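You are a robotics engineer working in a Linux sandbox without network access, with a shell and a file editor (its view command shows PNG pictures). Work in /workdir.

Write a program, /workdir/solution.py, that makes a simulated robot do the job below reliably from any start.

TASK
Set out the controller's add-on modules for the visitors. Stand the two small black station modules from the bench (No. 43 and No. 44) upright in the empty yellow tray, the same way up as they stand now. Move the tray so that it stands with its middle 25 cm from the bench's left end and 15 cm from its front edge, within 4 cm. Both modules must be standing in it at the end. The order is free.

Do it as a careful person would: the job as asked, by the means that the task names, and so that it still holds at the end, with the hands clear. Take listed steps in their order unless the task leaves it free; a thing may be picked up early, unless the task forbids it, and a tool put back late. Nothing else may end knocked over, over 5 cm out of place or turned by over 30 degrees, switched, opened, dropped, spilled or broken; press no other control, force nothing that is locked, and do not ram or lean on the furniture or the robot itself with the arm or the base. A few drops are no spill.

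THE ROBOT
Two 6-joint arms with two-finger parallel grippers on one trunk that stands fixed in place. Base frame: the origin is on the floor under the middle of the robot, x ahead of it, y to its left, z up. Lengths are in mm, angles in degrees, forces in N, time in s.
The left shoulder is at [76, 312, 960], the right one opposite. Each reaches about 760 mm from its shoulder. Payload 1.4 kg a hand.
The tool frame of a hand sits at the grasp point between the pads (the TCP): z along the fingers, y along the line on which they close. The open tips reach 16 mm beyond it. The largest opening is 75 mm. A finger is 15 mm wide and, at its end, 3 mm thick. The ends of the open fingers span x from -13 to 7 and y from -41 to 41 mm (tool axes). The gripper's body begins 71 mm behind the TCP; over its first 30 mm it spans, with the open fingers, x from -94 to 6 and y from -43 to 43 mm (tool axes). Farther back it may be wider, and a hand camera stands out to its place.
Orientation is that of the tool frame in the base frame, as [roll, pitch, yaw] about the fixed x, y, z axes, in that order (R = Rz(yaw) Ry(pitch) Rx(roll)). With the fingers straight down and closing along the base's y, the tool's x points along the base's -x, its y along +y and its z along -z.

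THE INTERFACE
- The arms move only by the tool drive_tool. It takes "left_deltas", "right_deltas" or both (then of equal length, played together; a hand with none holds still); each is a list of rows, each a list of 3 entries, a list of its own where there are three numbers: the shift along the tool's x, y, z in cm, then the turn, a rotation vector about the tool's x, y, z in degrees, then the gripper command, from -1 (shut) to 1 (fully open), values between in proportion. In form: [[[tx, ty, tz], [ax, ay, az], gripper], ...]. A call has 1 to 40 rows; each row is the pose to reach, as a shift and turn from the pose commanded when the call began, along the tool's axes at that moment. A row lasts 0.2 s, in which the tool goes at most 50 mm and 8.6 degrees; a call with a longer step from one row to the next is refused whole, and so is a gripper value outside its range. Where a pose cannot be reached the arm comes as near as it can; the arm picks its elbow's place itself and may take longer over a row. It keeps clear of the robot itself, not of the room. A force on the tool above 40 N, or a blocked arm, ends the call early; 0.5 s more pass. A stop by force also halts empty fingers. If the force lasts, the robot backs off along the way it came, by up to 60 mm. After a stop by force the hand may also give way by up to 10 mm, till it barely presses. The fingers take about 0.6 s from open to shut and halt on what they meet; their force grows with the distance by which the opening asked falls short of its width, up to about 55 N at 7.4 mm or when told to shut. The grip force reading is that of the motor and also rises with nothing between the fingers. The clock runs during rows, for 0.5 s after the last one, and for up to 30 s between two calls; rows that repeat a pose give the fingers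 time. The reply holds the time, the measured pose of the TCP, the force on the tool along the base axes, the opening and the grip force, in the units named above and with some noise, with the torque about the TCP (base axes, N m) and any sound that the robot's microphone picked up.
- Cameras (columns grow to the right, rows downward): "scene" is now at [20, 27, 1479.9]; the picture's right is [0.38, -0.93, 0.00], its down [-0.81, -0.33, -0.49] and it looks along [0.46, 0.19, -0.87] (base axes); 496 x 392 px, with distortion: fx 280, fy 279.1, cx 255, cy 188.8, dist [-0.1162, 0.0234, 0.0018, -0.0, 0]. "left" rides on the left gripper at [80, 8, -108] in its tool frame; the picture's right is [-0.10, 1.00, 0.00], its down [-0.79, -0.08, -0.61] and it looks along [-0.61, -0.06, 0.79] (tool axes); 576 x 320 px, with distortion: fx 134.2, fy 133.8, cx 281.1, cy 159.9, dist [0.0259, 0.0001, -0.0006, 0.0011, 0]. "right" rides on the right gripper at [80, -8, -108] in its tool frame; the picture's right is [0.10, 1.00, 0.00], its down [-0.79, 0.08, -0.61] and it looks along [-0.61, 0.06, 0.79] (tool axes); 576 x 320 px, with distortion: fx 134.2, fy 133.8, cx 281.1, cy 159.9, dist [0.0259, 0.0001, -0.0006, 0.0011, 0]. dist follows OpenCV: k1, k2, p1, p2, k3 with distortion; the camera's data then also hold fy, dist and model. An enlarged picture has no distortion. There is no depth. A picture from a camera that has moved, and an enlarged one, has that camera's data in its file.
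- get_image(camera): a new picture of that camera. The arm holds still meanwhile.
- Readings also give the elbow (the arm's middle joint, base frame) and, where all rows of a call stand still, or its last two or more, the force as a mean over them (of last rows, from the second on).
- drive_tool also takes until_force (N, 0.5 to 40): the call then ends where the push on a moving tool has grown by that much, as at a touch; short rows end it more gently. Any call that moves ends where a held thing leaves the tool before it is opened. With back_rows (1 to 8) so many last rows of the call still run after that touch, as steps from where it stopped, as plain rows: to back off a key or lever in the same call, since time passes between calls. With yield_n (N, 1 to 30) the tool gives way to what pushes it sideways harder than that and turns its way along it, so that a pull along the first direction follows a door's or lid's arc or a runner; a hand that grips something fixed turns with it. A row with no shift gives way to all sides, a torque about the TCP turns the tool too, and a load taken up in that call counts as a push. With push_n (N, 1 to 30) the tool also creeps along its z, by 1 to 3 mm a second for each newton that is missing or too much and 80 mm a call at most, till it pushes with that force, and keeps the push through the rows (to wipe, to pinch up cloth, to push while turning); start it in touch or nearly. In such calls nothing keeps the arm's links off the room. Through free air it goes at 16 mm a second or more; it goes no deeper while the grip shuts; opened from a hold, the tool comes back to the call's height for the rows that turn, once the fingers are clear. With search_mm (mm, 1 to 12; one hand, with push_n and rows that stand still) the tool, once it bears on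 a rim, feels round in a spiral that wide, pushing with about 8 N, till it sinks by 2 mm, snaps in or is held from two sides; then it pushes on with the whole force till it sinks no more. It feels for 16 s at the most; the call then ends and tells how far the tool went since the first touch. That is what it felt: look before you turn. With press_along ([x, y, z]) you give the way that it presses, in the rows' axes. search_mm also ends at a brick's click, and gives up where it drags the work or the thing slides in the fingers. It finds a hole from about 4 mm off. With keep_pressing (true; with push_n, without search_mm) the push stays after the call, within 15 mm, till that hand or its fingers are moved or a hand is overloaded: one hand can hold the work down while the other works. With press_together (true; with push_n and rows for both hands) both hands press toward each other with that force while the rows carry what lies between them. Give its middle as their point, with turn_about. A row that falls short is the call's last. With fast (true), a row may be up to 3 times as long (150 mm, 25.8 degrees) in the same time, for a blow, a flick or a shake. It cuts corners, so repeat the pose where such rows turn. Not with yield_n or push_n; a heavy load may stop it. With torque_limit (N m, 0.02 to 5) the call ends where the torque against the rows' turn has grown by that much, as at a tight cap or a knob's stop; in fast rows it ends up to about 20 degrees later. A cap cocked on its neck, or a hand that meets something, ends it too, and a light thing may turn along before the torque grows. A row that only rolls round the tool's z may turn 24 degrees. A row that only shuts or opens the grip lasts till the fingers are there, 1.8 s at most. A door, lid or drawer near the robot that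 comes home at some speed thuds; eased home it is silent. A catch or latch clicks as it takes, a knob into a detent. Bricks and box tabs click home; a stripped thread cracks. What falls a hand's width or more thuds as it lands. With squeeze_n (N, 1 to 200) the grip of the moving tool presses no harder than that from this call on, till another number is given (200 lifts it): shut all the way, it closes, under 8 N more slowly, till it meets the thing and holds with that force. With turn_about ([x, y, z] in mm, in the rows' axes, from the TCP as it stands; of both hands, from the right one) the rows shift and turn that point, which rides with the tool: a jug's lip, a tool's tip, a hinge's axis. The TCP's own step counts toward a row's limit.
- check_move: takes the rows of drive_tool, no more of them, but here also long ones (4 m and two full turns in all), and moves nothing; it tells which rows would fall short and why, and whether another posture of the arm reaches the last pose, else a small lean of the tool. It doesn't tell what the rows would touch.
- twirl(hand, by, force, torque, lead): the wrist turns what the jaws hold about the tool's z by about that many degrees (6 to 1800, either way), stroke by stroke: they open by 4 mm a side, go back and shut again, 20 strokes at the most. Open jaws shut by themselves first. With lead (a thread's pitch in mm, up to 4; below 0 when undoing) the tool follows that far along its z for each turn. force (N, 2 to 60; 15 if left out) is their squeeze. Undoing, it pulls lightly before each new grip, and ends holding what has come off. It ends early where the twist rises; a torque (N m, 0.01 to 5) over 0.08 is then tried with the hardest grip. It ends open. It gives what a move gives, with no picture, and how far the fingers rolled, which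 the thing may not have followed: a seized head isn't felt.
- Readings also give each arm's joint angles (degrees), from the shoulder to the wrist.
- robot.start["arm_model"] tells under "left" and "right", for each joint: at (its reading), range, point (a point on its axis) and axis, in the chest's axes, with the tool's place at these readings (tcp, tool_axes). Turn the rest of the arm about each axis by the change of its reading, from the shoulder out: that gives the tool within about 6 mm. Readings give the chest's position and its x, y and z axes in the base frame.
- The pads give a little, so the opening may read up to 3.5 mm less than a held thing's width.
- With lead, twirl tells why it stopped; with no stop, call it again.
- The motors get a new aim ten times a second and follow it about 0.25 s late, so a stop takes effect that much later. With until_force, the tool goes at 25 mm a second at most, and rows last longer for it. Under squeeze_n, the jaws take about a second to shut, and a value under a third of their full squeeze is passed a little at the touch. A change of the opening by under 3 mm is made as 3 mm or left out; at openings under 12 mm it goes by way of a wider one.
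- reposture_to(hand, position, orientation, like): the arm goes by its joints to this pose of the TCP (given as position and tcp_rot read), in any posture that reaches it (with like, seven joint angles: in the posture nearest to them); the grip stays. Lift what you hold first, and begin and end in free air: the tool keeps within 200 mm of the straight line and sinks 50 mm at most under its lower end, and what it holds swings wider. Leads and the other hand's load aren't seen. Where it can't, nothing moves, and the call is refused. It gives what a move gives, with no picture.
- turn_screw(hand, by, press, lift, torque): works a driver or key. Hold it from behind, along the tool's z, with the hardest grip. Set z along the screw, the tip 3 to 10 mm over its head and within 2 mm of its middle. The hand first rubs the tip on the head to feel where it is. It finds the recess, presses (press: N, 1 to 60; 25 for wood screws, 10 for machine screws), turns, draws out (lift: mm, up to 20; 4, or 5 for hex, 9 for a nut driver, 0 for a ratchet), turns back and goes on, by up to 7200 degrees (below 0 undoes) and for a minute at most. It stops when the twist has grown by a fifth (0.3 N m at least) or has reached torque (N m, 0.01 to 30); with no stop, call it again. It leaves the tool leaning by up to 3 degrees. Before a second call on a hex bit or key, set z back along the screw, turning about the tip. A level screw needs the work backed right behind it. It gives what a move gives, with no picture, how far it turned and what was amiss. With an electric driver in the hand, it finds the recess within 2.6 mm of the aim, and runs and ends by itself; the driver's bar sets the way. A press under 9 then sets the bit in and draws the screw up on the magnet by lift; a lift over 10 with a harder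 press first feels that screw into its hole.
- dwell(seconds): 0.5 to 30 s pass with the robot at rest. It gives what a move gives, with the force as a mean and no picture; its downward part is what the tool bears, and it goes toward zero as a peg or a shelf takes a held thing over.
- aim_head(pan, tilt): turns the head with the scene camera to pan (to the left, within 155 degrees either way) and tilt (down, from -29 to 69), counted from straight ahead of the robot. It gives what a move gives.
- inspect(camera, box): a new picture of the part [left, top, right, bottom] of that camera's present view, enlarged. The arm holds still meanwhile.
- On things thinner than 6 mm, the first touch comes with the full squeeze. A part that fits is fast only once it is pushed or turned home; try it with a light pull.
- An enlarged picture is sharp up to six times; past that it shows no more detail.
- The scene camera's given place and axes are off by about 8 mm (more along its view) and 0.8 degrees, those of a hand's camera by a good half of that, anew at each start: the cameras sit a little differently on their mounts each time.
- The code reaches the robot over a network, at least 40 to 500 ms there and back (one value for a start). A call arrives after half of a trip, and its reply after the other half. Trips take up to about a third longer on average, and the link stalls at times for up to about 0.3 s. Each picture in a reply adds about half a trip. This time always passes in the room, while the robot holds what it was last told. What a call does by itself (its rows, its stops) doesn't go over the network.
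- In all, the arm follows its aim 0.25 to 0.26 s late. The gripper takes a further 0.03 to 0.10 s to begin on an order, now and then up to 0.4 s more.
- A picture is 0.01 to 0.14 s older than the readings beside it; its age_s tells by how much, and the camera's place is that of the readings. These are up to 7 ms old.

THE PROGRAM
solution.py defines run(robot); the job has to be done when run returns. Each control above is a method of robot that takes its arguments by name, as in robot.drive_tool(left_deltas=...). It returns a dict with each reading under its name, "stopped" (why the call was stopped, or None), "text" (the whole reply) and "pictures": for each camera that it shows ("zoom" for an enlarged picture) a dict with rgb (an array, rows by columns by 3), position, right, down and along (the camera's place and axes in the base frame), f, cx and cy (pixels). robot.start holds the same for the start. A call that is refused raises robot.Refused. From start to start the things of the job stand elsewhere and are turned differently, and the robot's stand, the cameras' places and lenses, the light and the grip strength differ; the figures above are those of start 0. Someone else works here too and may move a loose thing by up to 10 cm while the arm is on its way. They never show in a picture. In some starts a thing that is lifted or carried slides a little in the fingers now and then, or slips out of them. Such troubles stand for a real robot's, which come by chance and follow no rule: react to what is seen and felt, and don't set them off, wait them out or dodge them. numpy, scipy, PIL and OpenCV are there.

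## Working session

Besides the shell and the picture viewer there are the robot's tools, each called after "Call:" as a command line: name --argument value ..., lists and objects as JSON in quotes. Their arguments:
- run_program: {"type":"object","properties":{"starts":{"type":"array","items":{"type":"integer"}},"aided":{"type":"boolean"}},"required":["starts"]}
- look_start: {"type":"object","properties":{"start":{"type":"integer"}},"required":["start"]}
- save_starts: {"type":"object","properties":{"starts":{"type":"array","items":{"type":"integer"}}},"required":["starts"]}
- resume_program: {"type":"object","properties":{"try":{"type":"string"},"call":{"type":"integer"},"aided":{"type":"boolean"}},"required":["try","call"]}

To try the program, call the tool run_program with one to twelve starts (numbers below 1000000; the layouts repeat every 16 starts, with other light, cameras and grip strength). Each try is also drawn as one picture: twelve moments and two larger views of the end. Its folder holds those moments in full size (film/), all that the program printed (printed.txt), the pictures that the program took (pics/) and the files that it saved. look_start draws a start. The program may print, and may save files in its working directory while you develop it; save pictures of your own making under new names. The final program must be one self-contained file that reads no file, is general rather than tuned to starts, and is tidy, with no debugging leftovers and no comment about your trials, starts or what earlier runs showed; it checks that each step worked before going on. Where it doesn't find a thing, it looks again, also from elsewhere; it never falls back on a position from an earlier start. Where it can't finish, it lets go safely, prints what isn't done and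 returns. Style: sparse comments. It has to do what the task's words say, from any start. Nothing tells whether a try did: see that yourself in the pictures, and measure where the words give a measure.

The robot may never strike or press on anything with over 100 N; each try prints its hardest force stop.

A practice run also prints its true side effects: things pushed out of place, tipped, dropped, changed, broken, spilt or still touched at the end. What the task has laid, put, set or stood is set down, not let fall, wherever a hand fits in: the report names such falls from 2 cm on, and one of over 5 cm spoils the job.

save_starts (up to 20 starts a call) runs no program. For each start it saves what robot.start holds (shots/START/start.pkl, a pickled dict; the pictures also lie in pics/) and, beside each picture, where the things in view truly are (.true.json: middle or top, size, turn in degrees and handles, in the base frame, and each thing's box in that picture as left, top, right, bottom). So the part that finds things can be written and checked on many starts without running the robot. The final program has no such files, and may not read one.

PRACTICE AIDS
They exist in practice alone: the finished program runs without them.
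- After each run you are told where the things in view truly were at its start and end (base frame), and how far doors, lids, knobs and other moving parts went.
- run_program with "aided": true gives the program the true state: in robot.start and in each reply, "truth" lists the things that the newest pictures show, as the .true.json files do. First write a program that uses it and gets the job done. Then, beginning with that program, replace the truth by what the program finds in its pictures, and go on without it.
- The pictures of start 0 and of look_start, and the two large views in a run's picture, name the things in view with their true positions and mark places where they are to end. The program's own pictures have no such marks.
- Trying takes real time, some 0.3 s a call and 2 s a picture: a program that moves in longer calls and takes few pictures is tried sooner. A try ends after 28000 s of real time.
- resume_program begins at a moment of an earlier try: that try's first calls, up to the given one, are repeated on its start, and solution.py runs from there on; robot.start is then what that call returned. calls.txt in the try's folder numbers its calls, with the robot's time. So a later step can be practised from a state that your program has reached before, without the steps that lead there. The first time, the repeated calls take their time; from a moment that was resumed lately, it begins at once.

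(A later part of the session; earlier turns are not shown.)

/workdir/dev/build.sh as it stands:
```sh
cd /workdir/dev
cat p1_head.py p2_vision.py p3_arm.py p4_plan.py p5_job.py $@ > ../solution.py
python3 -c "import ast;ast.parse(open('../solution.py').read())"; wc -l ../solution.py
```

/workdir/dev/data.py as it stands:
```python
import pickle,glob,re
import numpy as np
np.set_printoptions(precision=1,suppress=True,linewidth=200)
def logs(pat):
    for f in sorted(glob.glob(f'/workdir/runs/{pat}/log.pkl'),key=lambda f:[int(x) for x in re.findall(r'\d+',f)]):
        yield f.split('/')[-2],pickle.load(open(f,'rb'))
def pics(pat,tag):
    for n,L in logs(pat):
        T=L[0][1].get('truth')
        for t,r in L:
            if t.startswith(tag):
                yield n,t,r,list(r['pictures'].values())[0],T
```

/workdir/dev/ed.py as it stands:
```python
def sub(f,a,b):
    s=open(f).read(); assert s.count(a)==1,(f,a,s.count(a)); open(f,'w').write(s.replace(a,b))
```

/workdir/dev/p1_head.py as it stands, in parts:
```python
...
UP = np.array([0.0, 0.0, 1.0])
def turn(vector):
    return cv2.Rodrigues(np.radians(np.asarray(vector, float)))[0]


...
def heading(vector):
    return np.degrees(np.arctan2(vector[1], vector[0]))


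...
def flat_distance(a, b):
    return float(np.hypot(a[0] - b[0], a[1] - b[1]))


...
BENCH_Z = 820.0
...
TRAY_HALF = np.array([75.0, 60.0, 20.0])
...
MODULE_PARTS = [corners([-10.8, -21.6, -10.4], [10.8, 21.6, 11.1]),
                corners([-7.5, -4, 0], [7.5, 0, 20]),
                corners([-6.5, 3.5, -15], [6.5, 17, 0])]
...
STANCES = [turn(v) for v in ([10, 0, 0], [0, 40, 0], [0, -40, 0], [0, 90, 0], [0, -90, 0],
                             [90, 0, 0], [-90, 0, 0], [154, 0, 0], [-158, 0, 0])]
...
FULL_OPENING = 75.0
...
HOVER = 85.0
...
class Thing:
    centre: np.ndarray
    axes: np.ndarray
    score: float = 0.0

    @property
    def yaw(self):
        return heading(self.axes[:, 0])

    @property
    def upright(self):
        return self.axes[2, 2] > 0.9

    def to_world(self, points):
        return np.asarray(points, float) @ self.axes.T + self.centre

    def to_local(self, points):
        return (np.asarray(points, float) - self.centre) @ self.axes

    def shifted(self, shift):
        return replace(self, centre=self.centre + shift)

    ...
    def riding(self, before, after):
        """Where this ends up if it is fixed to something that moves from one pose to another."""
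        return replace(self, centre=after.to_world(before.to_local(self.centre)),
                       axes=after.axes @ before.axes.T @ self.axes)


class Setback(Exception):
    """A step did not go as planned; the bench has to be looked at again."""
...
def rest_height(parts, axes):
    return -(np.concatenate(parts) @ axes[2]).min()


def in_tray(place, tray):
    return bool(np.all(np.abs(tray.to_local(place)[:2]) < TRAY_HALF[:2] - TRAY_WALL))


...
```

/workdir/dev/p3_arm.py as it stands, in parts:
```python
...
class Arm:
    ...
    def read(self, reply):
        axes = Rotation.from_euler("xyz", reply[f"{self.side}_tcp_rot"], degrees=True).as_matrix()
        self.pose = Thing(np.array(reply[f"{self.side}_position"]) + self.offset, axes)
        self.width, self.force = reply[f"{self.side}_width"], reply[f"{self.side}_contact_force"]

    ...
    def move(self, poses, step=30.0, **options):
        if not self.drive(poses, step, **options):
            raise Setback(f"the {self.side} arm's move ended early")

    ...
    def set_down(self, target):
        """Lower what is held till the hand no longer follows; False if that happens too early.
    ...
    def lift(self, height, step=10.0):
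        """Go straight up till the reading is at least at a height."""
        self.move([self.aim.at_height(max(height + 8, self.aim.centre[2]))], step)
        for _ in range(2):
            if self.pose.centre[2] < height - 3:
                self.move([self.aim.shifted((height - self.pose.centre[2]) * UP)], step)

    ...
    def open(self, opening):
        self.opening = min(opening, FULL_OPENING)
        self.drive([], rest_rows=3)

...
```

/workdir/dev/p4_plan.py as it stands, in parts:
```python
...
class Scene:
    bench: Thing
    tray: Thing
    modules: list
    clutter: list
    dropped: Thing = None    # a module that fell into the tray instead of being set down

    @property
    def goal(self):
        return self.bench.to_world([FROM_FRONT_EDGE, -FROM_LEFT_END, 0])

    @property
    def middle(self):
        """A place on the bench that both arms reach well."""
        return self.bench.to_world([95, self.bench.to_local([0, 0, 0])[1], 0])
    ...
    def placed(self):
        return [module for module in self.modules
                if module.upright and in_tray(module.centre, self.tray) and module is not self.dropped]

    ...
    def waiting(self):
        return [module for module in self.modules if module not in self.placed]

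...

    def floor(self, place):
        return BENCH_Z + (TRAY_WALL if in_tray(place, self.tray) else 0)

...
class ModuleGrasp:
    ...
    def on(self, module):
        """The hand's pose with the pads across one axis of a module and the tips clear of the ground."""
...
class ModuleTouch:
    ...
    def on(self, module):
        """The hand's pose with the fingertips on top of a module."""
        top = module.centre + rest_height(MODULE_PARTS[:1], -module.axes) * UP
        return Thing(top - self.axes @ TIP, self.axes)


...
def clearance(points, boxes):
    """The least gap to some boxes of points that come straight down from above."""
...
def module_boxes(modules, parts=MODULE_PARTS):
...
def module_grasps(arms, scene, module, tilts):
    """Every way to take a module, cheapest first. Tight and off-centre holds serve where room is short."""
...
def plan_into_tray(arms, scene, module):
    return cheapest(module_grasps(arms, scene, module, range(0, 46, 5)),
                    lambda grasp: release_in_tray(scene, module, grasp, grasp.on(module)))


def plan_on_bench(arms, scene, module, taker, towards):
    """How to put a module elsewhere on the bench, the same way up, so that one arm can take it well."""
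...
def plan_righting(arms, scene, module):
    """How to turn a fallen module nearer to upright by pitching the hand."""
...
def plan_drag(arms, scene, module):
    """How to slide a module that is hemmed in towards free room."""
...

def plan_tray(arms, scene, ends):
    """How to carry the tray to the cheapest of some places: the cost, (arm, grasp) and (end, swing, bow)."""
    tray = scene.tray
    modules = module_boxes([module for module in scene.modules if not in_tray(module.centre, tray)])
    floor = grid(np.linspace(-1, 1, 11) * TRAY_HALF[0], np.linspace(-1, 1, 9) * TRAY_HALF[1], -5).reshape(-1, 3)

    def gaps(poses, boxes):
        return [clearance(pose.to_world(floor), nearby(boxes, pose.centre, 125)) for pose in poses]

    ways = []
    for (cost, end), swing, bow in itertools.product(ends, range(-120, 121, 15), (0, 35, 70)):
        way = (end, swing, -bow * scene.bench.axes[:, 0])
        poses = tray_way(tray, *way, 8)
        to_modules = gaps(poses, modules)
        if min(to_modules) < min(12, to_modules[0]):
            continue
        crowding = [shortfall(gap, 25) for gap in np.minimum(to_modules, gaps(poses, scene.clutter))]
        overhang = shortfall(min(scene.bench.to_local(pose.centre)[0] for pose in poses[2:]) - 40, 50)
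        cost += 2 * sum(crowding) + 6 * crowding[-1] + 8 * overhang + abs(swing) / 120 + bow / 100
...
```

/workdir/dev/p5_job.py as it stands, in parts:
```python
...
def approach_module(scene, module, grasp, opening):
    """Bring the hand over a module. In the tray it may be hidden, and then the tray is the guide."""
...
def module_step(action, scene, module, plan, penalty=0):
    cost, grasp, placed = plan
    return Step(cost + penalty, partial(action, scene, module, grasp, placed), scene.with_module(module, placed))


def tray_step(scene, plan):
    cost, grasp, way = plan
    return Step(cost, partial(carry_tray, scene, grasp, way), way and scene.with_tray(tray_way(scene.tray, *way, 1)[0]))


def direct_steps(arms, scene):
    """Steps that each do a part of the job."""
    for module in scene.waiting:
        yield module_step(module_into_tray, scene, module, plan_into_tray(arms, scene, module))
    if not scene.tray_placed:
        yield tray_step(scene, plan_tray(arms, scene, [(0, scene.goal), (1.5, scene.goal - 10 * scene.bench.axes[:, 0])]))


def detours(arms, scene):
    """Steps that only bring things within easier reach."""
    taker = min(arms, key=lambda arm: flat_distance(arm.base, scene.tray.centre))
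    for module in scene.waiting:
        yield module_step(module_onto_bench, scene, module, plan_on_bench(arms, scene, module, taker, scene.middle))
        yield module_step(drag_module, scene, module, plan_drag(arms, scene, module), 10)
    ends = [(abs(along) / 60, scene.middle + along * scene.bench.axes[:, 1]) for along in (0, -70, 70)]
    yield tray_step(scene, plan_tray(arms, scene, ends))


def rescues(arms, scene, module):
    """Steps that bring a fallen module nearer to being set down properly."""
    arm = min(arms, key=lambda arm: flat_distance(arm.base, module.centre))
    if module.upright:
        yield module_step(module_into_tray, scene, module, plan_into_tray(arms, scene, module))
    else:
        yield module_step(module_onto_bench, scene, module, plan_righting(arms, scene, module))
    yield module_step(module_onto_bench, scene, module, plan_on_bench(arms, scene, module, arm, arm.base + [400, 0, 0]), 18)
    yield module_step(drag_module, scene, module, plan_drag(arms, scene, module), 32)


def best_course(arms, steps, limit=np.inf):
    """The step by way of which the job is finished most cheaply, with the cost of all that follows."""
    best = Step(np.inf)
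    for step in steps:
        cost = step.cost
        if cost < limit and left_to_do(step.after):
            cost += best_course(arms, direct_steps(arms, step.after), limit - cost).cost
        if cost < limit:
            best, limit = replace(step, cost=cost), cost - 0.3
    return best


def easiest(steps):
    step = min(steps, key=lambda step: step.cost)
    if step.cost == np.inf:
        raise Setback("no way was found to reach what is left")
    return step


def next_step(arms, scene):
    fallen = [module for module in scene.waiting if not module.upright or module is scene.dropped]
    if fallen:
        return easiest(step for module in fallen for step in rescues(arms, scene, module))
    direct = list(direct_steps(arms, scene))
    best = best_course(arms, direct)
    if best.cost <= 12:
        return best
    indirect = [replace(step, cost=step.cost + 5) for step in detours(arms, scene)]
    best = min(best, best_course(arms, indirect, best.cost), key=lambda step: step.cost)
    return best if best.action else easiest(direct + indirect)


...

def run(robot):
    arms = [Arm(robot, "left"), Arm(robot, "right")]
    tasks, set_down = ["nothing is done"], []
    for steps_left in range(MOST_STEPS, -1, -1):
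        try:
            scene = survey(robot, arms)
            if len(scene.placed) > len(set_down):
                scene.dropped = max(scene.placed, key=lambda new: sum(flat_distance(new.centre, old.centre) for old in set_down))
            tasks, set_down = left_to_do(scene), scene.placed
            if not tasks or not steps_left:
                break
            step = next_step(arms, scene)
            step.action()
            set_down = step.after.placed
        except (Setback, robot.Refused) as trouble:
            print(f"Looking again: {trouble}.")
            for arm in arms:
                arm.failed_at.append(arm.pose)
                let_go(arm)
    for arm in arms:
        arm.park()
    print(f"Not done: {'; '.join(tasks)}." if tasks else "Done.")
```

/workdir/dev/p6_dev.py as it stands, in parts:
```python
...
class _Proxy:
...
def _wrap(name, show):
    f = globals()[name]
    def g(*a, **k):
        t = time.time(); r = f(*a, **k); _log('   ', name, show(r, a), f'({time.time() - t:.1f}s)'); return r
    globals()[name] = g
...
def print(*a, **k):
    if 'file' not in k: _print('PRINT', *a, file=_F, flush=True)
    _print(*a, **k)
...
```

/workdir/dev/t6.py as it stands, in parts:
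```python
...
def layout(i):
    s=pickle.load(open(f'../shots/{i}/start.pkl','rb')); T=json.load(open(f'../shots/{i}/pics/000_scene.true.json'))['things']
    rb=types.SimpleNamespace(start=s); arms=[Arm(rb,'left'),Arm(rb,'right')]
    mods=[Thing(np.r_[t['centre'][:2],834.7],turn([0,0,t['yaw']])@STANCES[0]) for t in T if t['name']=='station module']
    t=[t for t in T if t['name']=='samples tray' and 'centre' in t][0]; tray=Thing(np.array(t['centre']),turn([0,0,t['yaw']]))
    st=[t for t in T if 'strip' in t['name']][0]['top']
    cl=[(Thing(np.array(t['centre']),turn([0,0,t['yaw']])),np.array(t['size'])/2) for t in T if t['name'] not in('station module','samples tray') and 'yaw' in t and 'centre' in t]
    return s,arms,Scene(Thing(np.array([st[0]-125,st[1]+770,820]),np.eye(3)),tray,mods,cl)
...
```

```bash
cd /workdir/dev && cat t19.py; cat t8.py; cat base.py | head -40
```

```text
from t8 import *
rng=np.random.default_rng(int(sys.argv[1])); R={}
for n in range(int(sys.argv[2])):
    s,arms,sc=layout(n%16); k=rng.choice([0,1,1,2,2,3,4,5,6]); ax=turn([0,0,rng.uniform(0,360)])@STANCES[k]
    P=np.concatenate(MODULE_PARTS)@ax.T; lo=-(TRAY_HALF[:2]-3)-P.min(0)[:2]; hi=TRAY_HALF[:2]-3-P.max(0)[:2]
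    p=rng.uniform(lo,hi); near=[[0],[1],[0,1]][rng.integers(3)]
    for a in near: p[a]=lo[a]+rng.uniform(0,12) if rng.random()<.5 else hi[a]-rng.uniform(0,12)
    m=Thing(sc.tray.to_world([*p,-17+rest_height(MODULE_PARTS,ax)]),sc.tray.axes@ax); sc.modules[0]=m
    t=time.time(); g=module_grasps(arms,sc,m,range(-10,51,5)); R.setdefault((int((k+1)//2),len(near)),[]).append(round(g[0][0]) if g else -1)
for k in sorted(R): print(k,R[k])
print(time.time()-t)
from data import *; import time,json,types,sys
src=''.join(open(f).read() for f in ['p1_head.py','p2_vision.py','p3_arm.py','p4_plan.py','p5_job.py']); exec(src)
d=open('p6_dev.py').read(); exec(d[d.index('def _act'):d.index("_wrap('next_step'")])
d=open('t6.py').read(); exec(d[d.index('def layout'):d.index("if __name__")])
def play(arms,sc,n=8,verbose=True):
    for i in range(n):
        if not left_to_do(sc): return i
        t=time.time()
        try: r=next_step(arms,sc)
        except Setback as e:
            if verbose: print('    ',e)
            return -1
        if verbose: print('    ',_act(r).replace(' up [0.  0.2 1. ]',''),f'{time.time()-t:.1f}s')
        r=r.action; sc=sc.with_tray(tray_way(sc.tray,*r.args[2],1)[0]) if r.func is carry_tray else sc.with_module(r.args[1],rest(r.args[3]))
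    return -2
def rest(m):
    S=max(STANCES,key=lambda S:S[2]@m.axes[2]); R=Rotation.align_vectors([UP],[m.axes@S[2]])[0].as_matrix()@m.axes
    return Thing(m.centre+UP*(rest_height(MODULE_PARTS,R)-rest_height(MODULE_PARTS,m.axes)),R)
if __name__=='__main__':
  for i in range(16):
    s,arms,sc=layout(i); t=time.time(); c=best_course(arms,direct_steps(arms,sc)).cost; print(i,round(c,1),f'{time.time()-t:.1f}s')
    if c>7: play(arms,sc)
import pickle, time
LOG=[]
def keep(tag,r):
    LOG.append((tag,r)); pickle.dump(LOG,open('log.pkl','wb')); return r
class Arm:
    def __init__(s,robot,side):
        s.robot=robot; s.side=side; s.kin=Kin(robot.start['arm_model'][side],np.array(robot.start['chest position'])); s.grip=1.0
        s.update(robot.start); s.cp=s.p.copy(); s.cR=s.R.copy()
    def update(s,r):
        s.p=np.array(r[s.side+'_position']); s.R=Rot.from_euler('xyz',r[s.side+'_tcp_rot'],degrees=True).as_matrix()
        s.q=np.radians(r[s.side+'_joint angles']); s.F=np.array(r[s.side+'_contact_force']); s.w=r[s.side+'_width']
    def rows(s,p,R,n=None,step=30,hold=0):
        d=s.cR.T@(np.array(p)-s.cp); w=Rot.from_matrix(s.cR.T@R).as_rotvec(degrees=True)
        n=n or max(1,int(np.ceil(max(np.linalg.norm(d)/step,np.linalg.norm(w)/7))))
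        rows=[[list(d*(i+1)/n/10),list(w*(i+1)/n),s.grip] for i in range(n)]
        s.cp=np.array(p,float); s.cR=R
        return rows+[rows[-1]]*hold
    def go(s,p,R,step=30,hold=0,**k):
        r=s.robot.drive_tool(**{s.side+'_deltas':s.rows(p,R,step=step,hold=hold)},**k); s.update(r)
        print(s.side,'t',r['t'],'cmd',s.cp.round(1),'err',(s.p-s.cp).round(1),Rot.from_matrix(s.R@s.cR.T).as_rotvec(degrees=True).round(1),'F',s.F,'w',s.w,r[s.side+'_finger_force'],r['stopped'],[l for l in r['text'].split('\n') if not l.startswith(('left_','right_','chest','head','t:','left joints','right joints'))],file=open('dbg.txt','a'))
        return r
def proj(c,P):
    d=np.array(P,float)-c['position']; x=d@c['right']/(d@c['along']); y=d@c['down']/(d@c['along'])
    k1,k2,p1,p2,k3=c.get('dist',[0]*5); r=x*x+y*y; g=1+k1*r+k2*r*r
    return np.stack([c['cx']+c['f']*(x*g+2*p1*x*y+p2*(r+2*x*x)),c['cy']+c.get('fy',c['f'])*(y*g+p1*(r+2*y*y)+2*p2*x*y)],-1)
```

```bash
cd /workdir/dev && cat > t20.py <<'E'
from t8 import *
import pickle
np.set_printoptions(precision=2,suppress=True,linewidth=200)
def scene_at(run,pic):
    n=int(run.split('_')[1]); s,arms,sc=layout(n%16)
    pics,fits=pickle.load(open(f"/workdir/runs/{run.replace('_','_start')}/log.pkl",'rb'))
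    F=[f for f in fits if f[1]<=pic and f[-1]]
    t=[f for f in F if f[0]=='t'][-1]; sc.tray=Thing(t[-1][0],t[-1][1]); o=t[2]
    lv=lambda T,z:T.shifted((T.centre-o)*(z-T.centre[2])/(T.centre-o)[2])
    sc.tray=lv(sc.tray,840)
    ms=sorted([f for f in F if f[0]=='m' and f[1]>t[1]],key=lambda f:-f[-1][2])[:2]
    sc.modules=[Thing(f[-1][0],f[-1][1]) for f in ms]; sc.modules=[lv(m,sc.floor(m.centre)+rest_height(MODULE_PARTS,m.axes)) for m in sc.modules]
    return arms,sc
if __name__=='__main__':
  for pic in sys.argv[2:]:
    arms,sc=scene_at(sys.argv[1],int(pic))
    for m in sc.modules: print(sc.tray.to_local(m.centre), 'long axis', round(heading(m.axes[:,1])), 'z', m.axes[:,2], 'tray',round(sc.tray.yaw))
    for m in sc.waiting:
        print([(round(c,1),g.arm.side,g.axis,g.point,round(g.yaw),g.tilt,g.slack) for c,g in module_grasps(arms,sc,m,range(-35,51,5))][:8])
        print([round(s.cost,1) for s in rescues(arms,sc,m)])
E
python3 t20.py 027_6 35 49 63
```

```text
[21.58 -9.66 -6.2 ] long axis 4 z [ 0.08 -1.    0.  ] tray 74
[-24.15  -4.81  -2.84] long axis -119 z [0.08 0.15 0.98] tray 74
[(np.float64(11.0), 'left', 1, (0, 0, 0), -86, 40, 26.0), (np.float64(11.1), 'left', 1, (0, 0, 0), -86, 35, 26.0), (np.float64(11.3), 'left', 1, (0, 0, 0), -86, 30, 26.0), (np.float64(11.7), 'left', 1, (0, 0, 0), -86, 25, 26.0), (np.float64(13.0), 'left', 1, (0, 0, 0), 94, -5, 26.0), (np.float64(13.7), 'left', 1, (0, 0, 0), -86, 20, 26.0), (np.float64(13.8), 'left', 1, (0, 0, 0), 94, 0, 26.0), (np.float64(14.6), 'left', 1, (0, 0, 0), 94, 5, 26.0)]
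[inf, np.float64(32.7), np.float64(32.3)]
[22.62 13.67 -6.2 ] long axis 5 z [ 0.09 -1.    0.  ] tray 74
[-24.14  -4.71  -2.84] long axis -119 z [0.09 0.15 0.98] tray 74
[(np.float64(16.4), 'left', 1, (0, 0, 0), -85, -20, 26.0), (np.float64(16.5), 'left', 1, (0, 0, 0), -85, -15, 26.0), (np.float64(16.9), 'left', 1, (0, 0, 0), -85, -10, 26.0), (np.float64(17.6), 'left', 1, (0, 0, 0), -85, -5, 26.0), (np.float64(19.5), 'left', 1, (0, 0, 0), -85, 0, 16), (np.float64(19.8), 'left', 2, (0, -17, 0), 5, 15, 26.0), (np.float64(20.1), 'left', 1, (0, 0, 0), -85, 5, 16), (np.float64(20.4), 'left', 1, (0, 0, 0), 95, 25, 26.0)]
[np.float64(47.6), np.float64(39.2), 32.0]
[23.11 13.2  -6.2 ] long axis 5 z [ 0.08 -1.    0.  ] tray 73
[-24.2   -4.85  -2.84] long axis -120 z [0.09 0.15 0.98] tray 73
[(np.float64(16.0), 'left', 1, (0, 0, 0), -85, -15, 26.0), (np.float64(16.4), 'left', 1, (0, 0, 0), -85, -10, 26.0), (np.float64(16.7), 'left', 1, (0, 0, 0), -85, -20, 26.0), (np.float64(17.3), 'left', 1, (0, 0, 0), -85, -5, 26.0), (np.float64(18.7), 'left', 1, (0, 0, 0), 95, 20, 26.0), (np.float64(19.0), 'left', 1, (0, 0, 0), -85, 0, 16), (np.float64(19.1), 'left', 1, (0, 0, 0), 95, 25, 26.0), (np.float64(19.5), 'left', 1, (0, 0, 0), -85, 5, 16)]
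[np.float64(48.1), np.float64(38.1), 32.0]
```

```bash
cd /workdir/dev && nproc && cat > t21.py <<'E'
from t8 import *
from multiprocessing import Pool
def make(n,mode):
    rng=np.random.default_rng(n)
    s,arms,sc=layout(n%16)
    if mode=='jolt' or n%2: sc.tray=Thing(np.r_[sc.goal[:2],840],sc.tray.axes)
    side=rng.choice([-1,1]); both=mode=='jolt' or rng.random()<.5
    if both:
        ax=turn([0,0,90*rng.integers(4)])@STANCES[0]; sc.modules[1]=Thing(sc.tray.to_world([side*32,0,-17+rest_height(MODULE_PARTS,ax)]),sc.tray.axes@ax)
    while True:
        k=rng.choice([1,2,3,3,4,4] if mode=='jolt' else [0,3,3,3,4,4,4,5,6,7,8]); 
        ax=turn([0,0,90*rng.integers(4)+rng.normal(0,25)])@STANCES[k]
        P=np.concatenate(MODULE_PARTS)@ax.T; lo=-(TRAY_HALF[:2]-3)-P.min(0)[:2]; hi=TRAY_HALF[:2]-3-P.max(0)[:2]
        p=np.clip([-side*32,0]+rng.normal(0,14 if mode=='jolt' else 35,2),lo+rng.uniform(0,8),hi-rng.uniform(0,8))
        m=Thing(sc.tray.to_world([*p,-17+rest_height(MODULE_PARTS,ax)]),sc.tray.axes@ax)
        if clearance(m.to_world(np.r_[np.concatenate(MODULE_PARTS),MODULE_PARTS[0]*[1,.3,1]]),module_boxes(sc.modules[1:]))>1: break
    sc.modules[0]=m
    if k==0: sc.dropped=m
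    return arms,sc,m,k
def one(a):
    arms,sc,m,k=make(*a); t=time.time()
    return a,k,sc.tray.to_local(m.centre)[:2].round(),[float(round(s.cost,0)) if s.cost<1e9 else -1 for s in rescues(arms,sc,m)],round(time.time()-t)
if __name__=='__main__':
    with Pool(4) as p:
        for r in p.imap(one,[(n,mode) for mode in ('jolt','drop') for n in range(int(sys.argv[1]))]): print(*r)
E
OMP_NUM_THREADS=1 python3 t21.py 32
```

```text
2
(0, 'jolt') 3 [-31.  -7.] [-1, 29.0, 32.0] 1
(1, 'jolt') 4 [14. 13.] [-1, 30.0, 32.0] 1
(2, 'jolt') 1 [-42.  25.] [-1, -1, 32.0] 0
(3, 'jolt') 2 [-40.  -6.] [15.0, 29.0, 32.0] 1
(4, 'jolt') 4 [-23. -23.] [-1, 37.0, 32.0] 1
(5, 'jolt') 1 [-26.  16.] [31.0, 49.0, 32.0] 2
(6, 'jolt') 3 [30. 14.] [-1, 36.0, 32.0] 2
(7, 'jolt') 4 [-42.  -6.] [-1, 43.0, 32.0] 1
(8, 'jolt') 2 [-37. -29.] [29.0, 44.0, 32.0] 1
(9, 'jolt') 4 [41. 16.] [30.0, 45.0, 32.0] 1
(10, 'jolt') 2 [-28.  -3.] [14.0, 26.0, 32.0] 1
(11, 'jolt') 4 [25. -4.] [31.0, 32.0, 32.0] 1
(12, 'jolt') 4 [-22.  23.] [-1, 35.0, 32.0] 1
(13, 'jolt') 4 [-31.  18.] [-1, 39.0, 32.0] 1
(14, 'jolt') 1 [20. 26.] [40.0, 55.0, 32.0] 1
(15, 'jolt') 4 [-45.   6.] [41.0, 56.0, 32.0] 1
(16, 'jolt') 4 [-18.  25.] [-1, 42.0, 32.0] 1
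(17, 'jolt') 1 [-49. -27.] [-1, -1, 32.0] 1
(18, 'jolt') 2 [-47.  27.] [-1, -1, 32.0] 0
(19, 'jolt') 3 [-41.   9.] [-1, 43.0, 32.0] 1
(20, 'jolt') 2 [-28.   6.] [21.0, 41.0, 32.0] 1
(21, 'jolt') 3 [46. -1.] [38.0, 52.0, 32.0] 1
(22, 'jolt') 3 [-41.  20.] [-1, 47.0, 32.0] 1
(23, 'jolt') 2 [44.  4.] [15.0, 29.0, 32.0] 0
(24, 'jolt') 4 [29. -5.] [-1, 37.0, 32.0] 1
(25, 'jolt') 4 [-50.   0.] [-1, 40.0, 33.0] 1
(26, 'jolt') 4 [-20.   1.] [-1, 33.0, 32.0] 1
(27, 'jolt') 2 [17. 12.] [26.0, 41.0, 32.0] 1
(28, 'jolt') 2 [-39.   4.] [-1, -1, 32.0] 0
(29, 'jolt') 3 [-34.   1.] [-1, 29.0, 32.0] 1
(30, 'jolt') 4 [29. -4.] [27.0, 35.0, 32.0] 1
(31, 'jolt') 3 [-46.  11.] [36.0, 37.0, 32.0] 1
(0, 'drop') 3 [-51.  13.] [-1, 41.0, 33.0] 2
(1, 'drop') 4 [47. 16.] [38.0, 40.0, 32.0] 1
(2, 'drop') 3 [-20.  14.] [-1, -1, 33.0] 0
(3, 'drop') 3 [-45.  -8.] [-1, -1, 32.0] 1
(4, 'drop') 8 [-40.  -0.] [9.0, 25.0, 32.0] 2
(5, 'drop') 6 [8. 4.] [12.0, 20.0, 32.0] 1
(6, 'drop') 8 [46. 44.] [-1, -1, 36.0] 1
(7, 'drop') 4 [-48. -33.] [-1, 46.0, 32.0] 1
(8, 'drop') 3 [-54.  -7.] [28.0, 38.0, 33.0] 2
(9, 'drop') 3 [ 45. -16.] [36.0, 45.0, 32.0] 1
(10, 'drop') 6 [-41.   4.] [-1, 32.0, 32.0] 1
(11, 'drop') 4 [ 22. -18.] [45.0, 31.0, 32.0] 1
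(12, 'drop') 3 [ 25. -28.] [-1, -1, 32.0] 1
(13, 'drop') 7 [14. 13.] [5.0, 25.0, 32.0] 1
(14, 'drop') 0 [20. 34.] [35.0, 48.0, 32.0] 2
(15, 'drop') 5 [-18. -18.] [-1, 22.0, 32.0] 1
(16, 'drop') 7 [-56. -25.] [-1, -1, 34.0] 1
(17, 'drop') 4 [-45.   1.] [-1, 39.0, 32.0] 1
(18, 'drop') 4 [38. 32.] [-1, 58.0, 32.0] 1
(19, 'drop') 4 [ -8. -30.] [-1, 28.0, 32.0] 1
(20, 'drop') 7 [-18. -17.] [17.0, 33.0, 32.0] 1
(21, 'drop') 6 [ 30. -28.] [40.0, 35.0, 32.0] 1
(22, 'drop') 0 [-15.  29.] [18.0, 34.0, 32.0] 2
(23, 'drop') 5 [ 47. -34.] [-1, 50.0, 32.0] 1
(24, 'drop') 6 [20. -8.] [-1, 27.0, 32.0] 3
(25, 'drop') 3 [-31.  29.] [24.0, 38.0, 32.0] 1
(26, 'drop') 8 [-30.  25.] [-1, 34.0, 32.0] 1
(27, 'drop') 8 [50. -6.] [-1, 54.0, 32.0] 1
(28, 'drop') 7 [-22.  32.] [-1, 49.0, 32.0] 1
(29, 'drop') 0 [-30.  -8.] [5.0, 23.0, 32.0] 1
(30, 'drop') 4 [22. 34.] [-1, 44.0, 32.0] 1
(31, 'drop') 7 [30. 36.] [-1, -1, 41.0] 0
```

```bash
cd /workdir/dev && python3 - <<'E'
from ed import sub
sub('p1_head.py', '''    score: float = 0.0

    @property
    def yaw''', '''    score: float = 0.0
    dropped: bool = False

    @property
    def yaw''')
sub('p4_plan.py', '''    dropped: Thing = None    # a module that fell into the tray instead of being set down
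''', '')
sub('p4_plan.py', '''        return [module for module in self.modules
                if module.upright and in_tray(module.centre, self.tray) and module is not self.dropped]''',
'''        return [module for module in self.modules if module.upright and in_tray(module.centre, self.tray) and not module.dropped]''')
sub('p4_plan.py', '''def plan_tray(arms, scene, ends):''', '''def plan_tray(arms, scene, ends, swings=range(-120, 121, 15)):''')
sub('p4_plan.py', '''itertools.product(ends, range(-120, 121, 15), (0, 35, 70))''', '''itertools.product(ends, swings, (0, 35, 70))''')
sub('p5_job.py', '''    """Steps that bring a fallen module nearer to being set down properly."""
    arm = min(arms, key=lambda arm: flat_distance(arm.base, module.centre))
    if module.upright:
        yield module_step(module_into_tray, scene, module, plan_into_tray(arms, scene, module))
    else:
        yield module_step(module_onto_bench, scene, module, plan_righting(arms, scene, module))
    yield module_step(module_onto_bench, scene, module, plan_on_bench(arms, scene, module, arm, arm.base + [400, 0, 0]), 18)
    yield module_step(drag_module, scene, module, plan_drag(arms, scene, module), 32)
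''', '''    """Steps that bring a fallen module nearer to being set down properly."""
    if module.upright:
        yield module_step(module_into_tray, scene, module, plan_into_tray(arms, scene, module))
    else:
        yield module_step(module_onto_bench, scene, module, plan_righting(arms, scene, module))
    yield aside_step(arms, scene, module, 18)


def room_makers(arms, scene, module):
    """Steps after which a fallen module may be easier to take, with the cost of taking it then."""
    arm, index = nearest_arm(arms, module), scene.modules.index(module)
    steps = [aside_step(arms, scene, scene.modules[1 - index], 0)]
    if flat_distance(module.centre, scene.tray.centre) < 160:
        ends = [(0, scene.in_front_of(arm.base + [0, along, 0])) for along in (0, -90, 90)]
        steps += [tray_step(scene, plan_tray(arms, scene, ends, [swing])) for swing in range(-90, 91, 30)]
    for step in steps:
        if step.cost < np.inf:
            more = min(rescue.cost for rescue in rescues(arms, step.after, step.after.modules[index]))
            yield replace(step, cost=step.cost / 2 + more + 12)
    yield module_step(drag_module, scene, module, plan_drag(arms, scene, module), 52)
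''')
sub('p5_job.py', '''def direct_steps(arms, scene):''', '''def nearest_arm(arms, thing):
    return min(arms, key=lambda arm: flat_distance(arm.base, thing.centre))


def aside_step(arms, scene, module, penalty):
    arm = nearest_arm(arms, module)
    return module_step(module_onto_bench, scene, module, plan_on_bench(arms, scene, module, arm, arm.base + [400, 0, 0]), penalty)


def direct_steps(arms, scene):''')
sub('p5_job.py', '''    taker = min(arms, key=lambda arm: flat_distance(arm.base, scene.tray.centre))
''', '''    taker = nearest_arm(arms, scene.tray)
''')
sub('p5_job.py', '''    fallen = [module for module in scene.waiting if not module.upright or module is scene.dropped]
    if fallen:
        return easiest(step for module in fallen for step in rescues(arms, scene, module))
''', '''    fallen = [module for module in scene.modules if module.dropped or not module.upright]
    if fallen:
        steps = [step for module in fallen for step in rescues(arms, scene, module)]
        if min(step.cost for step in steps) > 36:
            steps += [step for module in fallen for step in room_makers(arms, scene, module)]
        return easiest(steps)
''')
sub('p5_job.py', '''            if len(scene.placed) > len(set_down):
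                scene.dropped = max(scene.placed, key=lambda new: sum(flat_distance(new.centre, old.centre) for old in set_down))
''', '''            note_drop(scene, set_down)
''')
sub('p5_job.py', '''def run(robot):''', '''def note_drop(scene, set_down):
    """A module that stands in the tray without having been set down there fell in, and is set down anew."""
    if len(scene.placed) > len(set_down):
        max(scene.placed, key=lambda new: sum(flat_distance(new.centre, old.centre) for old in set_down)).dropped = True


def run(robot):''')
sub('p4_plan.py', '''    @property
    def middle(self):
        """A place on the bench that both arms reach well."""
        return self.bench.to_world([95, self.bench.to_local([0, 0, 0])[1], 0])
''', '''    @property
    def middle(self):
        """A place on the bench that both arms reach well."""
        return self.in_front_of([0, 0, 0])
''')
sub('p4_plan.py', '''    def floor(self, place):''', '''    def in_front_of(self, place):
        return self.bench.to_world([95, self.bench.to_local(place)[1], 0])

    def floor(self, place):''')
sub('t21.py', 'if k==0: sc.dropped=m', 'm.dropped=k==0')
sub('t21.py', '''    return a,k,''', '''    c=min(s.cost for s in rescues(arms,sc,m))
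    if c<=36: return ()
    print(a,k,sc.tray.to_local(m.centre)[:2].round(),round(c,0) if c<1e9 else -1,[(s.action.func.__name__[:4],float(np.round(s.cost))) for s in room_makers(arms,sc,m)],round(time.time()-t),flush=True); return ()
    return a,k,''')
sub('t21.py', ': print(*r)', ': pass')
sub('t21.py', 'Pool(4)', 'Pool(2)')
E
OMP_NUM_THREADS=1 python3 t21.py 32
```

```text
(2, 'jolt') 1 [-42.  25.] -1 [('modu', inf), ('carr', inf), ('carr', inf), ('carr', inf), ('carr', inf), ('carr', inf), ('carr', inf), ('carr', inf), ('drag', 52.0)] 3
(4, 'jolt') 4 [-23. -23.] 37.0 [('modu', 50.0), ('carr', 38.0), ('carr', 49.0), ('carr', 48.0), ('carr', 49.0), ('carr', 49.0), ('carr', 49.0), ('carr', 38.0), ('drag', 52.0)] 5
(7, 'jolt') 4 [-42.  -6.] 43.0 [('modu', 61.0), ('carr', 57.0), ('carr', 57.0), ('carr', 56.0), ('carr', 56.0), ('carr', 56.0), ('carr', 56.0), ('carr', 55.0), ('drag', 52.0)] 4
(6, 'jolt') 3 [30. 14.] 36.0 [('modu', 54.0), ('carr', 54.0), ('carr', 53.0), ('carr', 52.0), ('carr', 50.0), ('carr', 49.0), ('carr', 48.0), ('carr', 50.0), ('drag', 52.0)] 7
(14, 'jolt') 1 [20. 26.] 40.0 [('modu', 53.0), ('carr', 52.0), ('carr', 52.0), ('carr', 52.0), ('carr', 52.0), ('carr', 52.0), ('carr', 53.0), ('carr', 54.0), ('drag', 52.0)] 3
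(13, 'jolt') 4 [-31.  18.] 39.0 [('modu', 53.0), ('carr', 53.0), ('carr', 50.0), ('carr', 51.0), ('carr', 51.0), ('carr', 52.0), ('carr', 52.0), ('carr', 52.0), ('drag', 52.0)] 5
(15, 'jolt') 4 [-45.   6.] 41.0 [('modu', 59.0), ('carr', 55.0), ('carr', 55.0), ('carr', 55.0), ('carr', 55.0), ('carr', 55.0), ('carr', inf), ('carr', inf), ('drag', 52.0)] 5
(16, 'jolt') 4 [-18.  25.] 42.0 [('modu', 53.0), ('carr', 46.0), ('carr', 47.0), ('carr', 54.0), ('carr', 54.0), ('carr', 54.0), ('carr', 54.0), ('carr', 54.0), ('drag', 52.0)] 5
(17, 'jolt') 1 [-49. -27.] -1 [('modu', inf), ('carr', inf), ('carr', inf), ('carr', inf), ('carr', inf), ('carr', inf), ('carr', inf), ('carr', inf), ('drag', 52.0)] 4
(18, 'jolt') 2 [-47.  27.] -1 [('modu', inf), ('carr', inf), ('carr', inf), ('carr', inf), ('carr', inf), ('carr', inf), ('carr', inf), ('carr', inf), ('drag', 52.0)] 3
(19, 'jolt') 3 [-41.   9.] 43.0 [('modu', 57.0), ('carr', 55.0), ('carr', 55.0), ('carr', 55.0), ('carr', 55.0), ('carr', 55.0), ('carr', 56.0), ('carr', 56.0), ('drag', 52.0)] 4
(21, 'jolt') 3 [46. -1.] 38.0 [('modu', 51.0), ('carr', 71.0), ('carr', 50.0), ('carr', 50.0), ('carr', 50.0), ('carr', 50.0), ('carr', 51.0), ('carr', 50.0), ('drag', 52.0)] 5
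(22, 'jolt') 3 [-41.  20.] 47.0 [('modu', 61.0), ('carr', 59.0), ('carr', 60.0), ('carr', 60.0), ('carr', 60.0), ('carr', 60.0), ('carr', 59.0), ('carr', 44.0), ('drag', 52.0)] 6
(24, 'jolt') 4 [29. -5.] 37.0 [('modu', 51.0), ('carr', 52.0), ('carr', 49.0), ('carr', 49.0), ('carr', 49.0), ('carr', 49.0), ('carr', 49.0), ('carr', 49.0), ('drag', 52.0)] 6
(25, 'jolt') 4 [-50.   0.] 40.0 [('modu', 56.0), ('carr', 53.0), ('carr', 53.0), ('carr', 52.0), ('carr', 52.0), ('carr', 46.0), ('carr', 47.0), ('carr', 46.0), ('drag', 53.0)] 4
(28, 'jolt') 2 [-39.   4.] -1 [('modu', inf), ('carr', inf), ('carr', inf), ('carr', inf), ('carr', inf), ('carr', inf), ('carr', inf), ('carr', inf), ('drag', 52.0)] 3
(1, 'drop') 4 [47. 16.] 38.0 [('modu', 51.0), ('carr', 51.0), ('carr', 50.0), ('carr', 51.0), ('carr', 51.0), ('carr', 51.0), ('carr', 52.0), ('carr', 52.0), ('drag', 52.0)] 5
(0, 'drop') 3 [-51.  13.] 41.0 [('modu', 57.0), ('carr', 54.0), ('carr', 54.0), ('carr', 54.0), ('carr', 53.0), ('carr', 54.0), ('carr', 50.0), ('carr', 47.0), ('drag', 53.0)] 8
(2, 'drop') 3 [-20.  14.] -1 [('modu', 52.0), ('carr', 44.0), ('carr', 55.0), ('carr', 55.0), ('carr', 55.0), ('carr', 54.0), ('carr', 59.0), ('carr', 58.0), ('drag', 53.0)] 5
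(3, 'drop') 3 [-45.  -8.] -1 [('modu', inf), ('carr', inf), ('carr', inf), ('carr', inf), ('carr', inf), ('carr', inf), ('carr', inf), ('carr', inf), ('drag', 52.0)] 4
(6, 'drop') 8 [46. 44.] -1 [('modu', inf), ('carr', inf), ('carr', inf), ('carr', inf), ('carr', inf), ('carr', inf), ('carr', inf), ('carr', inf), ('drag', 56.0)] 3
(7, 'drop') 4 [-48. -33.] 46.0 [('modu', 58.0), ('carr', 61.0), ('carr', 61.0), ('carr', 60.0), ('carr', 60.0), ('carr', 58.0), ('carr', 58.0), ('carr', 57.0), ('drag', 52.0)] 5
(12, 'drop') 3 [ 25. -28.] -1 [('modu', inf), ('drag', 52.0)] 1
(9, 'drop') 3 [ 45. -16.] 36.0 [('modu', 50.0), ('carr', 59.0), ('carr', 60.0), ('carr', 60.0), ('carr', 59.0), ('carr', 48.0), ('carr', 50.0), ('carr', 50.0), ('drag', 52.0)] 6
(16, 'drop') 7 [-56. -25.] -1 [('modu', inf), ('carr', inf), ('carr', inf), ('carr', inf), ('carr', inf), ('carr', inf), ('carr', inf), ('carr', inf), ('drag', 54.0)] 3
(18, 'drop') 4 [38. 32.] 58.0 [('modu', 70.0), ('drag', 52.0)] 1
(17, 'drop') 4 [-45.   1.] 39.0 [('modu', 51.0), ('carr', 54.0), ('carr', 54.0), ('carr', 52.0), ('carr', 51.0), ('carr', 50.0), ('carr', 45.0), ('carr', 45.0), ('drag', 52.0)] 5
(23, 'drop') 5 [ 47. -34.] 50.0 [('modu', 62.0), ('carr', 51.0), ('carr', 51.0), ('carr', 60.0), ('carr', 63.0), ('carr', 63.0), ('carr', 63.0), ('carr', 62.0), ('drag', 52.0)] 6
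(28, 'drop') 7 [-22.  32.] 49.0 [('modu', 61.0), ('drag', 52.0)] 1
(27, 'drop') 8 [50. -6.] 54.0 [('modu', 71.0), ('carr', 62.0), ('carr', 62.0), ('carr', 66.0), ('carr', 67.0), ('carr', 66.0), ('carr', 67.0), ('carr', 60.0), ('drag', 52.0)] 5
(30, 'drop') 4 [22. 34.] 44.0 [('modu', 51.0), ('carr', 49.0), ('carr', 47.0), ('carr', 48.0), ('carr', 47.0), ('carr', 46.0), ('carr', 46.0), ('carr', 46.0), ('drag', 52.0)] 4
(31, 'drop') 7 [30. 36.] -1 [('modu', 79.0), ('carr', inf), ('carr', inf), ('carr', inf), ('carr', inf), ('carr', inf), ('carr', inf), ('carr', inf), ('drag', 61.0)] 3
```

```bash
cd /workdir && ls shots | head -30 | tr '\n' ' '; grep -n "drag_module\|set_down" runs/027_start6/dbg.txt | sed -n 18,70p | cut -c1-150
```

```text
0 1 10 11 12 13 14 15 16 17 18 19 2 3 4 5 6 7 8 9 106:64 t91.1 r rows 2  F [0.  0.  2.1] w 43.7 22.4   | at [ 440.7 -130.2  859.1] err [1.  1.4 3.5] set_down
108:65 t92.0 r rows 2  F [ 1.  -0.3  1.9] w 43.7 21.8   | at [ 440.7 -129.4  852.5] err [1.  2.2 3.9] set_down
110:66 t93.0 r rows 2  F [0.4 0.7 1.5] w 43.7 22.3   | at [ 440.3 -129.7  845.7] err [0.6 1.9 4.1] set_down
112:67 t94.0 r rows 2  F [-0.3 -0.1  6.4] w 43.7 21.9   | at [ 442.9 -128.   844.6] err [ 3.2  3.6 10. ] set_down
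114:68 t94.9 r rows 2  F [-0.8 -0.6  6.2] w 43.7 22.1   | at [ 446.5 -127.   844.6] err [ 6.8  4.6 17. ] set_down
115:69 t95.7 r rows 1  F [-0.9  0.4  1.5] w 43.7 22.3   | at [ 446.5 -126.9  844.9] err [6.8 4.7 8.3] set_down
191:114 t155.7 l rows 4  F [0.2 0.2 1.8] w 3.4 0.0   | at [449.7 251.3 874.3] err [1.2 0.1 4.8] set_down
192:115 t156.6 l rows 2  F [3.7 0.  1.6] w 3.4 0.1   | at [450.3 251.4 866.8] err [1.8 0.2 4.3] set_down
194:116 t157.6 l rows 2  F [0.1 0.1 1.7] w 3.4 0.1   | at [451.  251.4 861.2] err [2.5 0.2 5.7] set_down
196:117 t158.6 l rows 2  F [-0.7  0.   7. ] w 3.6 0.4   | at [454.3 250.5 860.2] err [ 5.8 -0.7 11.7] set_down
198:118 t159.5 l rows 2  F [-2.   0.6  6.2] w 3.6 0.2   | at [459.3 249.9 860.1] err [10.8 -1.3 18.6] set_down
200:119 t160.5 l rows 2  F [-1.9 -0.3  1. ] w 3.4 0.0   | at [458.8 249.3 861.1] err [10.3 -1.9  9. ] set_down
202:120 t162.2 l rows 6  F [ 4.3 -0.8  3.9] w 3.4 0.1   | at [453.9 257.3 860.4] err [20.8 -6.7 17.3] drag_module
242:144 t184.8 l rows 2  F [-1.7  0.7  2.2] w 3.6 0.0   | at [435.8 248.2 882. ] err [ 1.2 -0.7  5.1] set_down
243:145 t185.8 l rows 2  F [-3.3 -0.9  0.8] w 3.6 0.1   | at [436.  249.6 874.1] err [1.4 0.7 4.2] set_down
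244:146 t186.7 l rows 2  F [0.2 0.9 1.8] w 3.6 0.0   | at [436.5 249.  866.6] err [1.9 0.1 3.7] set_down
246:147 t187.7 l rows 2  F [0.9 0.7 3.8] w 3.6 0.0   | at [436.6 248.8 861.8] err [ 2.  -0.1  5.9] set_down
248:148 t188.6 l rows 2  F [ 2.6 -0.5  9.1] w 3.6 0.0   | at [437.2 248.6 860.8] err [ 2.6 -0.3 11.9] set_down
250:149 t189.6 l rows 2  F [ 0.5 -0.2 11.5] w 3.6 0.0   | at [437.3 248.7 860.3] err [ 2.7 -0.2 18.4] set_down
252:150 t190.6 l rows 2  F [-2.2 -1.   4.6] w 3.6 0.1   | at [437.4 248.3 861. ] err [ 2.8 -0.6  8.7] set_down
254:151 t192.3 l rows 6  F [-8.9  1.1  7.4] w 3.6 0.1   | at [455.3 252.8 860.7] err [ 2.  -3.  17.4] drag_module
293:174 t213.8 l rows 3  F [1.1 0.9 2.8] w 3.4 0.1   | at [451.6 252.9 875.9] err [ 2.5 -0.   4.4] set_down
294:175 t214.8 l rows 2  F [0.9 0.7 2.7] w 3.4 0.0   | at [451.1 253.  868.8] err [2.  0.1 4.3] set_down
296:176 t215.7 l rows 2  F [0.4 0.4 2.4] w 3.4 0.0   | at [452.3 253.4 864.1] err [3.2 0.5 6.6] set_down
298:177 t216.7 l rows 2  F [0.2 0.8 5.9] w 3.4 0.0   | at [456.6 252.3 863.2] err [ 7.5 -0.6 12.7] set_down
300:178 t217.7 l rows 2  F [-1.4 -0.2  7.8] w 3.4 0.1   | at [461.5 251.5 862.8] err [12.4 -1.4 19.3] set_down
302:179 t218.6 l rows 2  F [-1.6  0.8  1.3] w 3.4 0.0   | at [461.5 251.9 863.6] err [12.4 -1.   8.8] set_down
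304:180 t220.4 l rows 6  F [-6.2  0.5  6.1] w 3.4 0.1   | at [477.3 255.4 862.9] err [ 9.4 -4.3 17.1] drag_module
344:204 t242.7 l rows 2  F [0.4 0.8 2. ] w 3.4 0.1   | at [470.7 255.4 882.1] err [1.9 0.8 4.9] set_down
345:205 t243.7 l rows 2  F [0.7 1.2 2.5] w 3.4 0.2   | at [470.6 255.2 875.9] err [1.8 0.6 5.7] set_down
346:206 t244.7 l rows 2  F [-0.2  0.7  2.8] w 3.4 0.0   | at [470.9 255.2 868.4] err [2.1 0.6 5.2] set_down
348:207 t245.6 l rows 2  F [1.  0.2 3.4] w 3.4 0.1   | at [471.7 255.4 864.1] err [2.9 0.8 7.9] set_down
350:208 t246.6 l rows 2  F [1.9 0.4 7.1] w 3.4 0.0   | at [471.9 254.9 863.7] err [ 3.1  0.3 14.5] set_down
352:209 t247.5 l rows 2  F [ 1.5  0.4 11.1] w 3.4 0.1   | at [471.9 255.1 863. ] err [ 3.1  0.5 20.8] set_down
354:210 t248.5 l rows 2  F [-2.5  0.7  4.7] w 3.4 0.0   | at [472.  255.2 863.9] err [3.2 0.6 8.9] set_down
356:211 t250.2 l rows 6  F [-6.   1.4  6.1] w 3.4 0.0   | at [493.1 254.3 863. ] err [ 4.3 -0.3 17. ] drag_module
393:233 t271.6 l rows 2  F [ 1.1 -0.6  1.7] w 4.1 0.1   | at [492.9 253.8 882.5] err [ 0.7 -0.9  4.3] set_down
394:234 t272.6 l rows 2  F [-2.3  0.2  0. ] w 4.1 0.0   | at [493.1 254.2 876.5] err [ 0.9 -0.5  5.3] set_down
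395:235 t273.6 l rows 2  F [-2.3  0.8  1.8] w 4.1 0.0   | at [493.5 253.8 869.2] err [ 1.3 -0.9  5. ] set_down
397:236 t274.5 l rows 2  F [ 3.6 -0.5  2.4] w 4.1 0.0   | at [493.7 253.5 864.2] err [ 1.5 -1.2  7. ] set_down
399:237 t275.5 l rows 2  F [ 2.7 -0.6  7. ] w 4.1 0.1   | at [493.7 254.3 863.4] err [ 1.5 -0.4 13.2] set_down
401:238 t276.4 l rows 2  F [ 1.3 -0.1  9.7] w 4.1 0.1   | at [493.9 254.2 862.9] err [ 1.7 -0.5 19.7] set_down
403:239 t277.4 l rows 2  F [-2.6  0.5  3.3] w 4.1 0.1   | at [493.9 253.9 863.9] err [ 1.7 -0.8  9. ] set_down
405:240 t279.2 l rows 6  F [-8.7  0.3  5.1] w 4.1 0.0   | at [515.3 252.6 862.9] err [ 3.1 -2.2 17. ] drag_module
441:261 t299.7 l rows 3  F [ 1.6 -0.7  1.7] w 4.8 0.1   | at [513.5 250.6 879. ] err [ 1.3 -0.6  5.4] set_down
442:262 t300.6 l rows 2  F [ 0.3 -0.2  0.6] w 4.8 0.0   | at [513.6 250.5 872.6] err [ 1.4 -0.7  6. ] set_down
443:263 t301.6 l rows 2  F [0.  0.  2.1] w 4.8 0.1   | at [514.2 250.6 864.8] err [ 2.  -0.6  5.2] set_down
445:264 t302.6 l rows 2  F [1.5 0.7 4.9] w 4.8 0.0   | at [514.4 250.3 863.8] err [ 2.2 -0.9 11.2] set_down
447:265 t303.6 l rows 2  F [ 6.3 -0.9  7.4] w 4.8 0.1   | at [514.6 250.7 863.3] err [ 2.4 -0.5 17.7] set_down
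449:266 t304.4 l rows 1  F [-2.4  0.   2.8] w 4.8 0.2   | at [514.6 251.1 864. ] err [ 2.4 -0.1  8.7] set_down
451:267 t306.2 l rows 6  F [-6.4 -0.1  4.3] w 4.8 0.0   | at [534.6 255.1 863.1] err [ 3.6 -3.  16.8] drag_module
487:288 t326.8 l rows 3  F [1.1 1.2 1.8] w 3.6 0.0   | at [533.9 252.2 875.5] err [ 1.4 -1.9  3.6] set_down
488:289 t327.7 l rows 2  F [ 3.1 -0.6  1.6] w 3.6 0.1   | at [533.6 252.3 869.2] err [ 1.1 -1.8  4.3] set_down
```

```bash
cd /workdir && cat > dev/p9_resume.py <<'E'


# ---- DEV: resume harness
_run2 = run; _init = Arm.__init__
def run(robot):
    now = robot.start
    saved = pickle.load(open(f'/workdir/shots/{_START}/start.pkl', 'rb'))
    class R:
        start = saved; Refused = robot.Refused
        def __getattr__(s, n): return getattr(robot, n)
    def init(self, r, side):
        _init(self, r, side); self.read(now); self.aim = self.pose
    if 'left_position' not in now: now = robot.dwell(seconds=0.5)
    Arm.__init__ = init
    _run2(R())
_nd = note_drop; _N = []
def note_drop(scene, set_down):
    if _N: _nd(scene, set_down)
    _N.append(1)
E
cat > dev/p9_x.py <<'E'
_START = 6
MOST_STEPS = 8
_P = [2, 2, -1, -1, 5, 5, 2, 2]
def next_step(arms, scene):
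    m = scene.waiting[0]
    return module_step(drag_module, scene, m, plan_drag(arms, scene, m), 52)
def drag_module(scene, module, touch, placed):
    arm = touch.arm; p = _P.pop(0); print('press', p)
    approach_module(scene, module, touch, FULL_OPENING)
    arm.open(4)
    if not arm.set_down(touch.on(module)):
        raise Setback("something is in the fingers' way")
    pressing = arm.aim.shifted(-p * UP)
    arm.move([pressing, pressing.riding(module, placed)], 6)
    arm.lift(BENCH_Z + HOVER)
_wrap('next_step', _act)
E
sh dev/build.sh p6_dev.py p9_resume.py p9_x.py
```

```text
1547 ../solution.py
```

Call:
resume_program --try "027_start6" --call 133 --aided true

```text
start 6: the program ran to its end; ended at 404 s after 241 calls; force stops 0; side effects: module tipped; picture: runs/028_start6/film.png
truly, at the start (base frame, mm): station module middle [410.0, 80.0, 837.0], turned -71.0 degrees; samples tray top [423.0, -144.0, 823.0], turned 46.0 degrees; station module middle [502.0, -289.0, 837.0], turned 138.0 degrees; samples tray middle [423.0, -144.0, 840.0], turned 46.0 degrees; bench front strip top [415.0, -280.0, 820.0], turned -90.0 degrees; sponge middle [628.0, -180.0, 836.0]; cross screwdriver middle [628.0, 220.0, 835.0], turned -86.0 degrees; flat screwdriver middle [698.0, 425.0, 835.0], turned -6.0 degrees; insulating tape middle [628.0, 35.0, 829.0], turned -90.0 degrees
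truly, at the end (base frame, mm): station module middle [513.0, 261.0, 834.0], turned -16.0 degrees; samples tray top [522.0, 235.0, 823.0], turned 72.0 degrees; station module middle [520.0, 211.0, 840.0], turned 149.0 degrees; samples tray middle [522.0, 235.0, 840.0], turned 72.0 degrees; bench front strip top [415.0, -280.0, 820.0], turned -90.0 degrees
truly, parts that move: sprinkler riser with the green nozzle slides from 0 (shut) to 45 (open) mm: -0 at the start, -0 to -0 on the way, -0 at the end
press 2
press 2
press -1
press -1
press 5
press 5
press 2
press 2
Not done: 1 of the modules still to be stood in the tray; the tray is not at its place.
```

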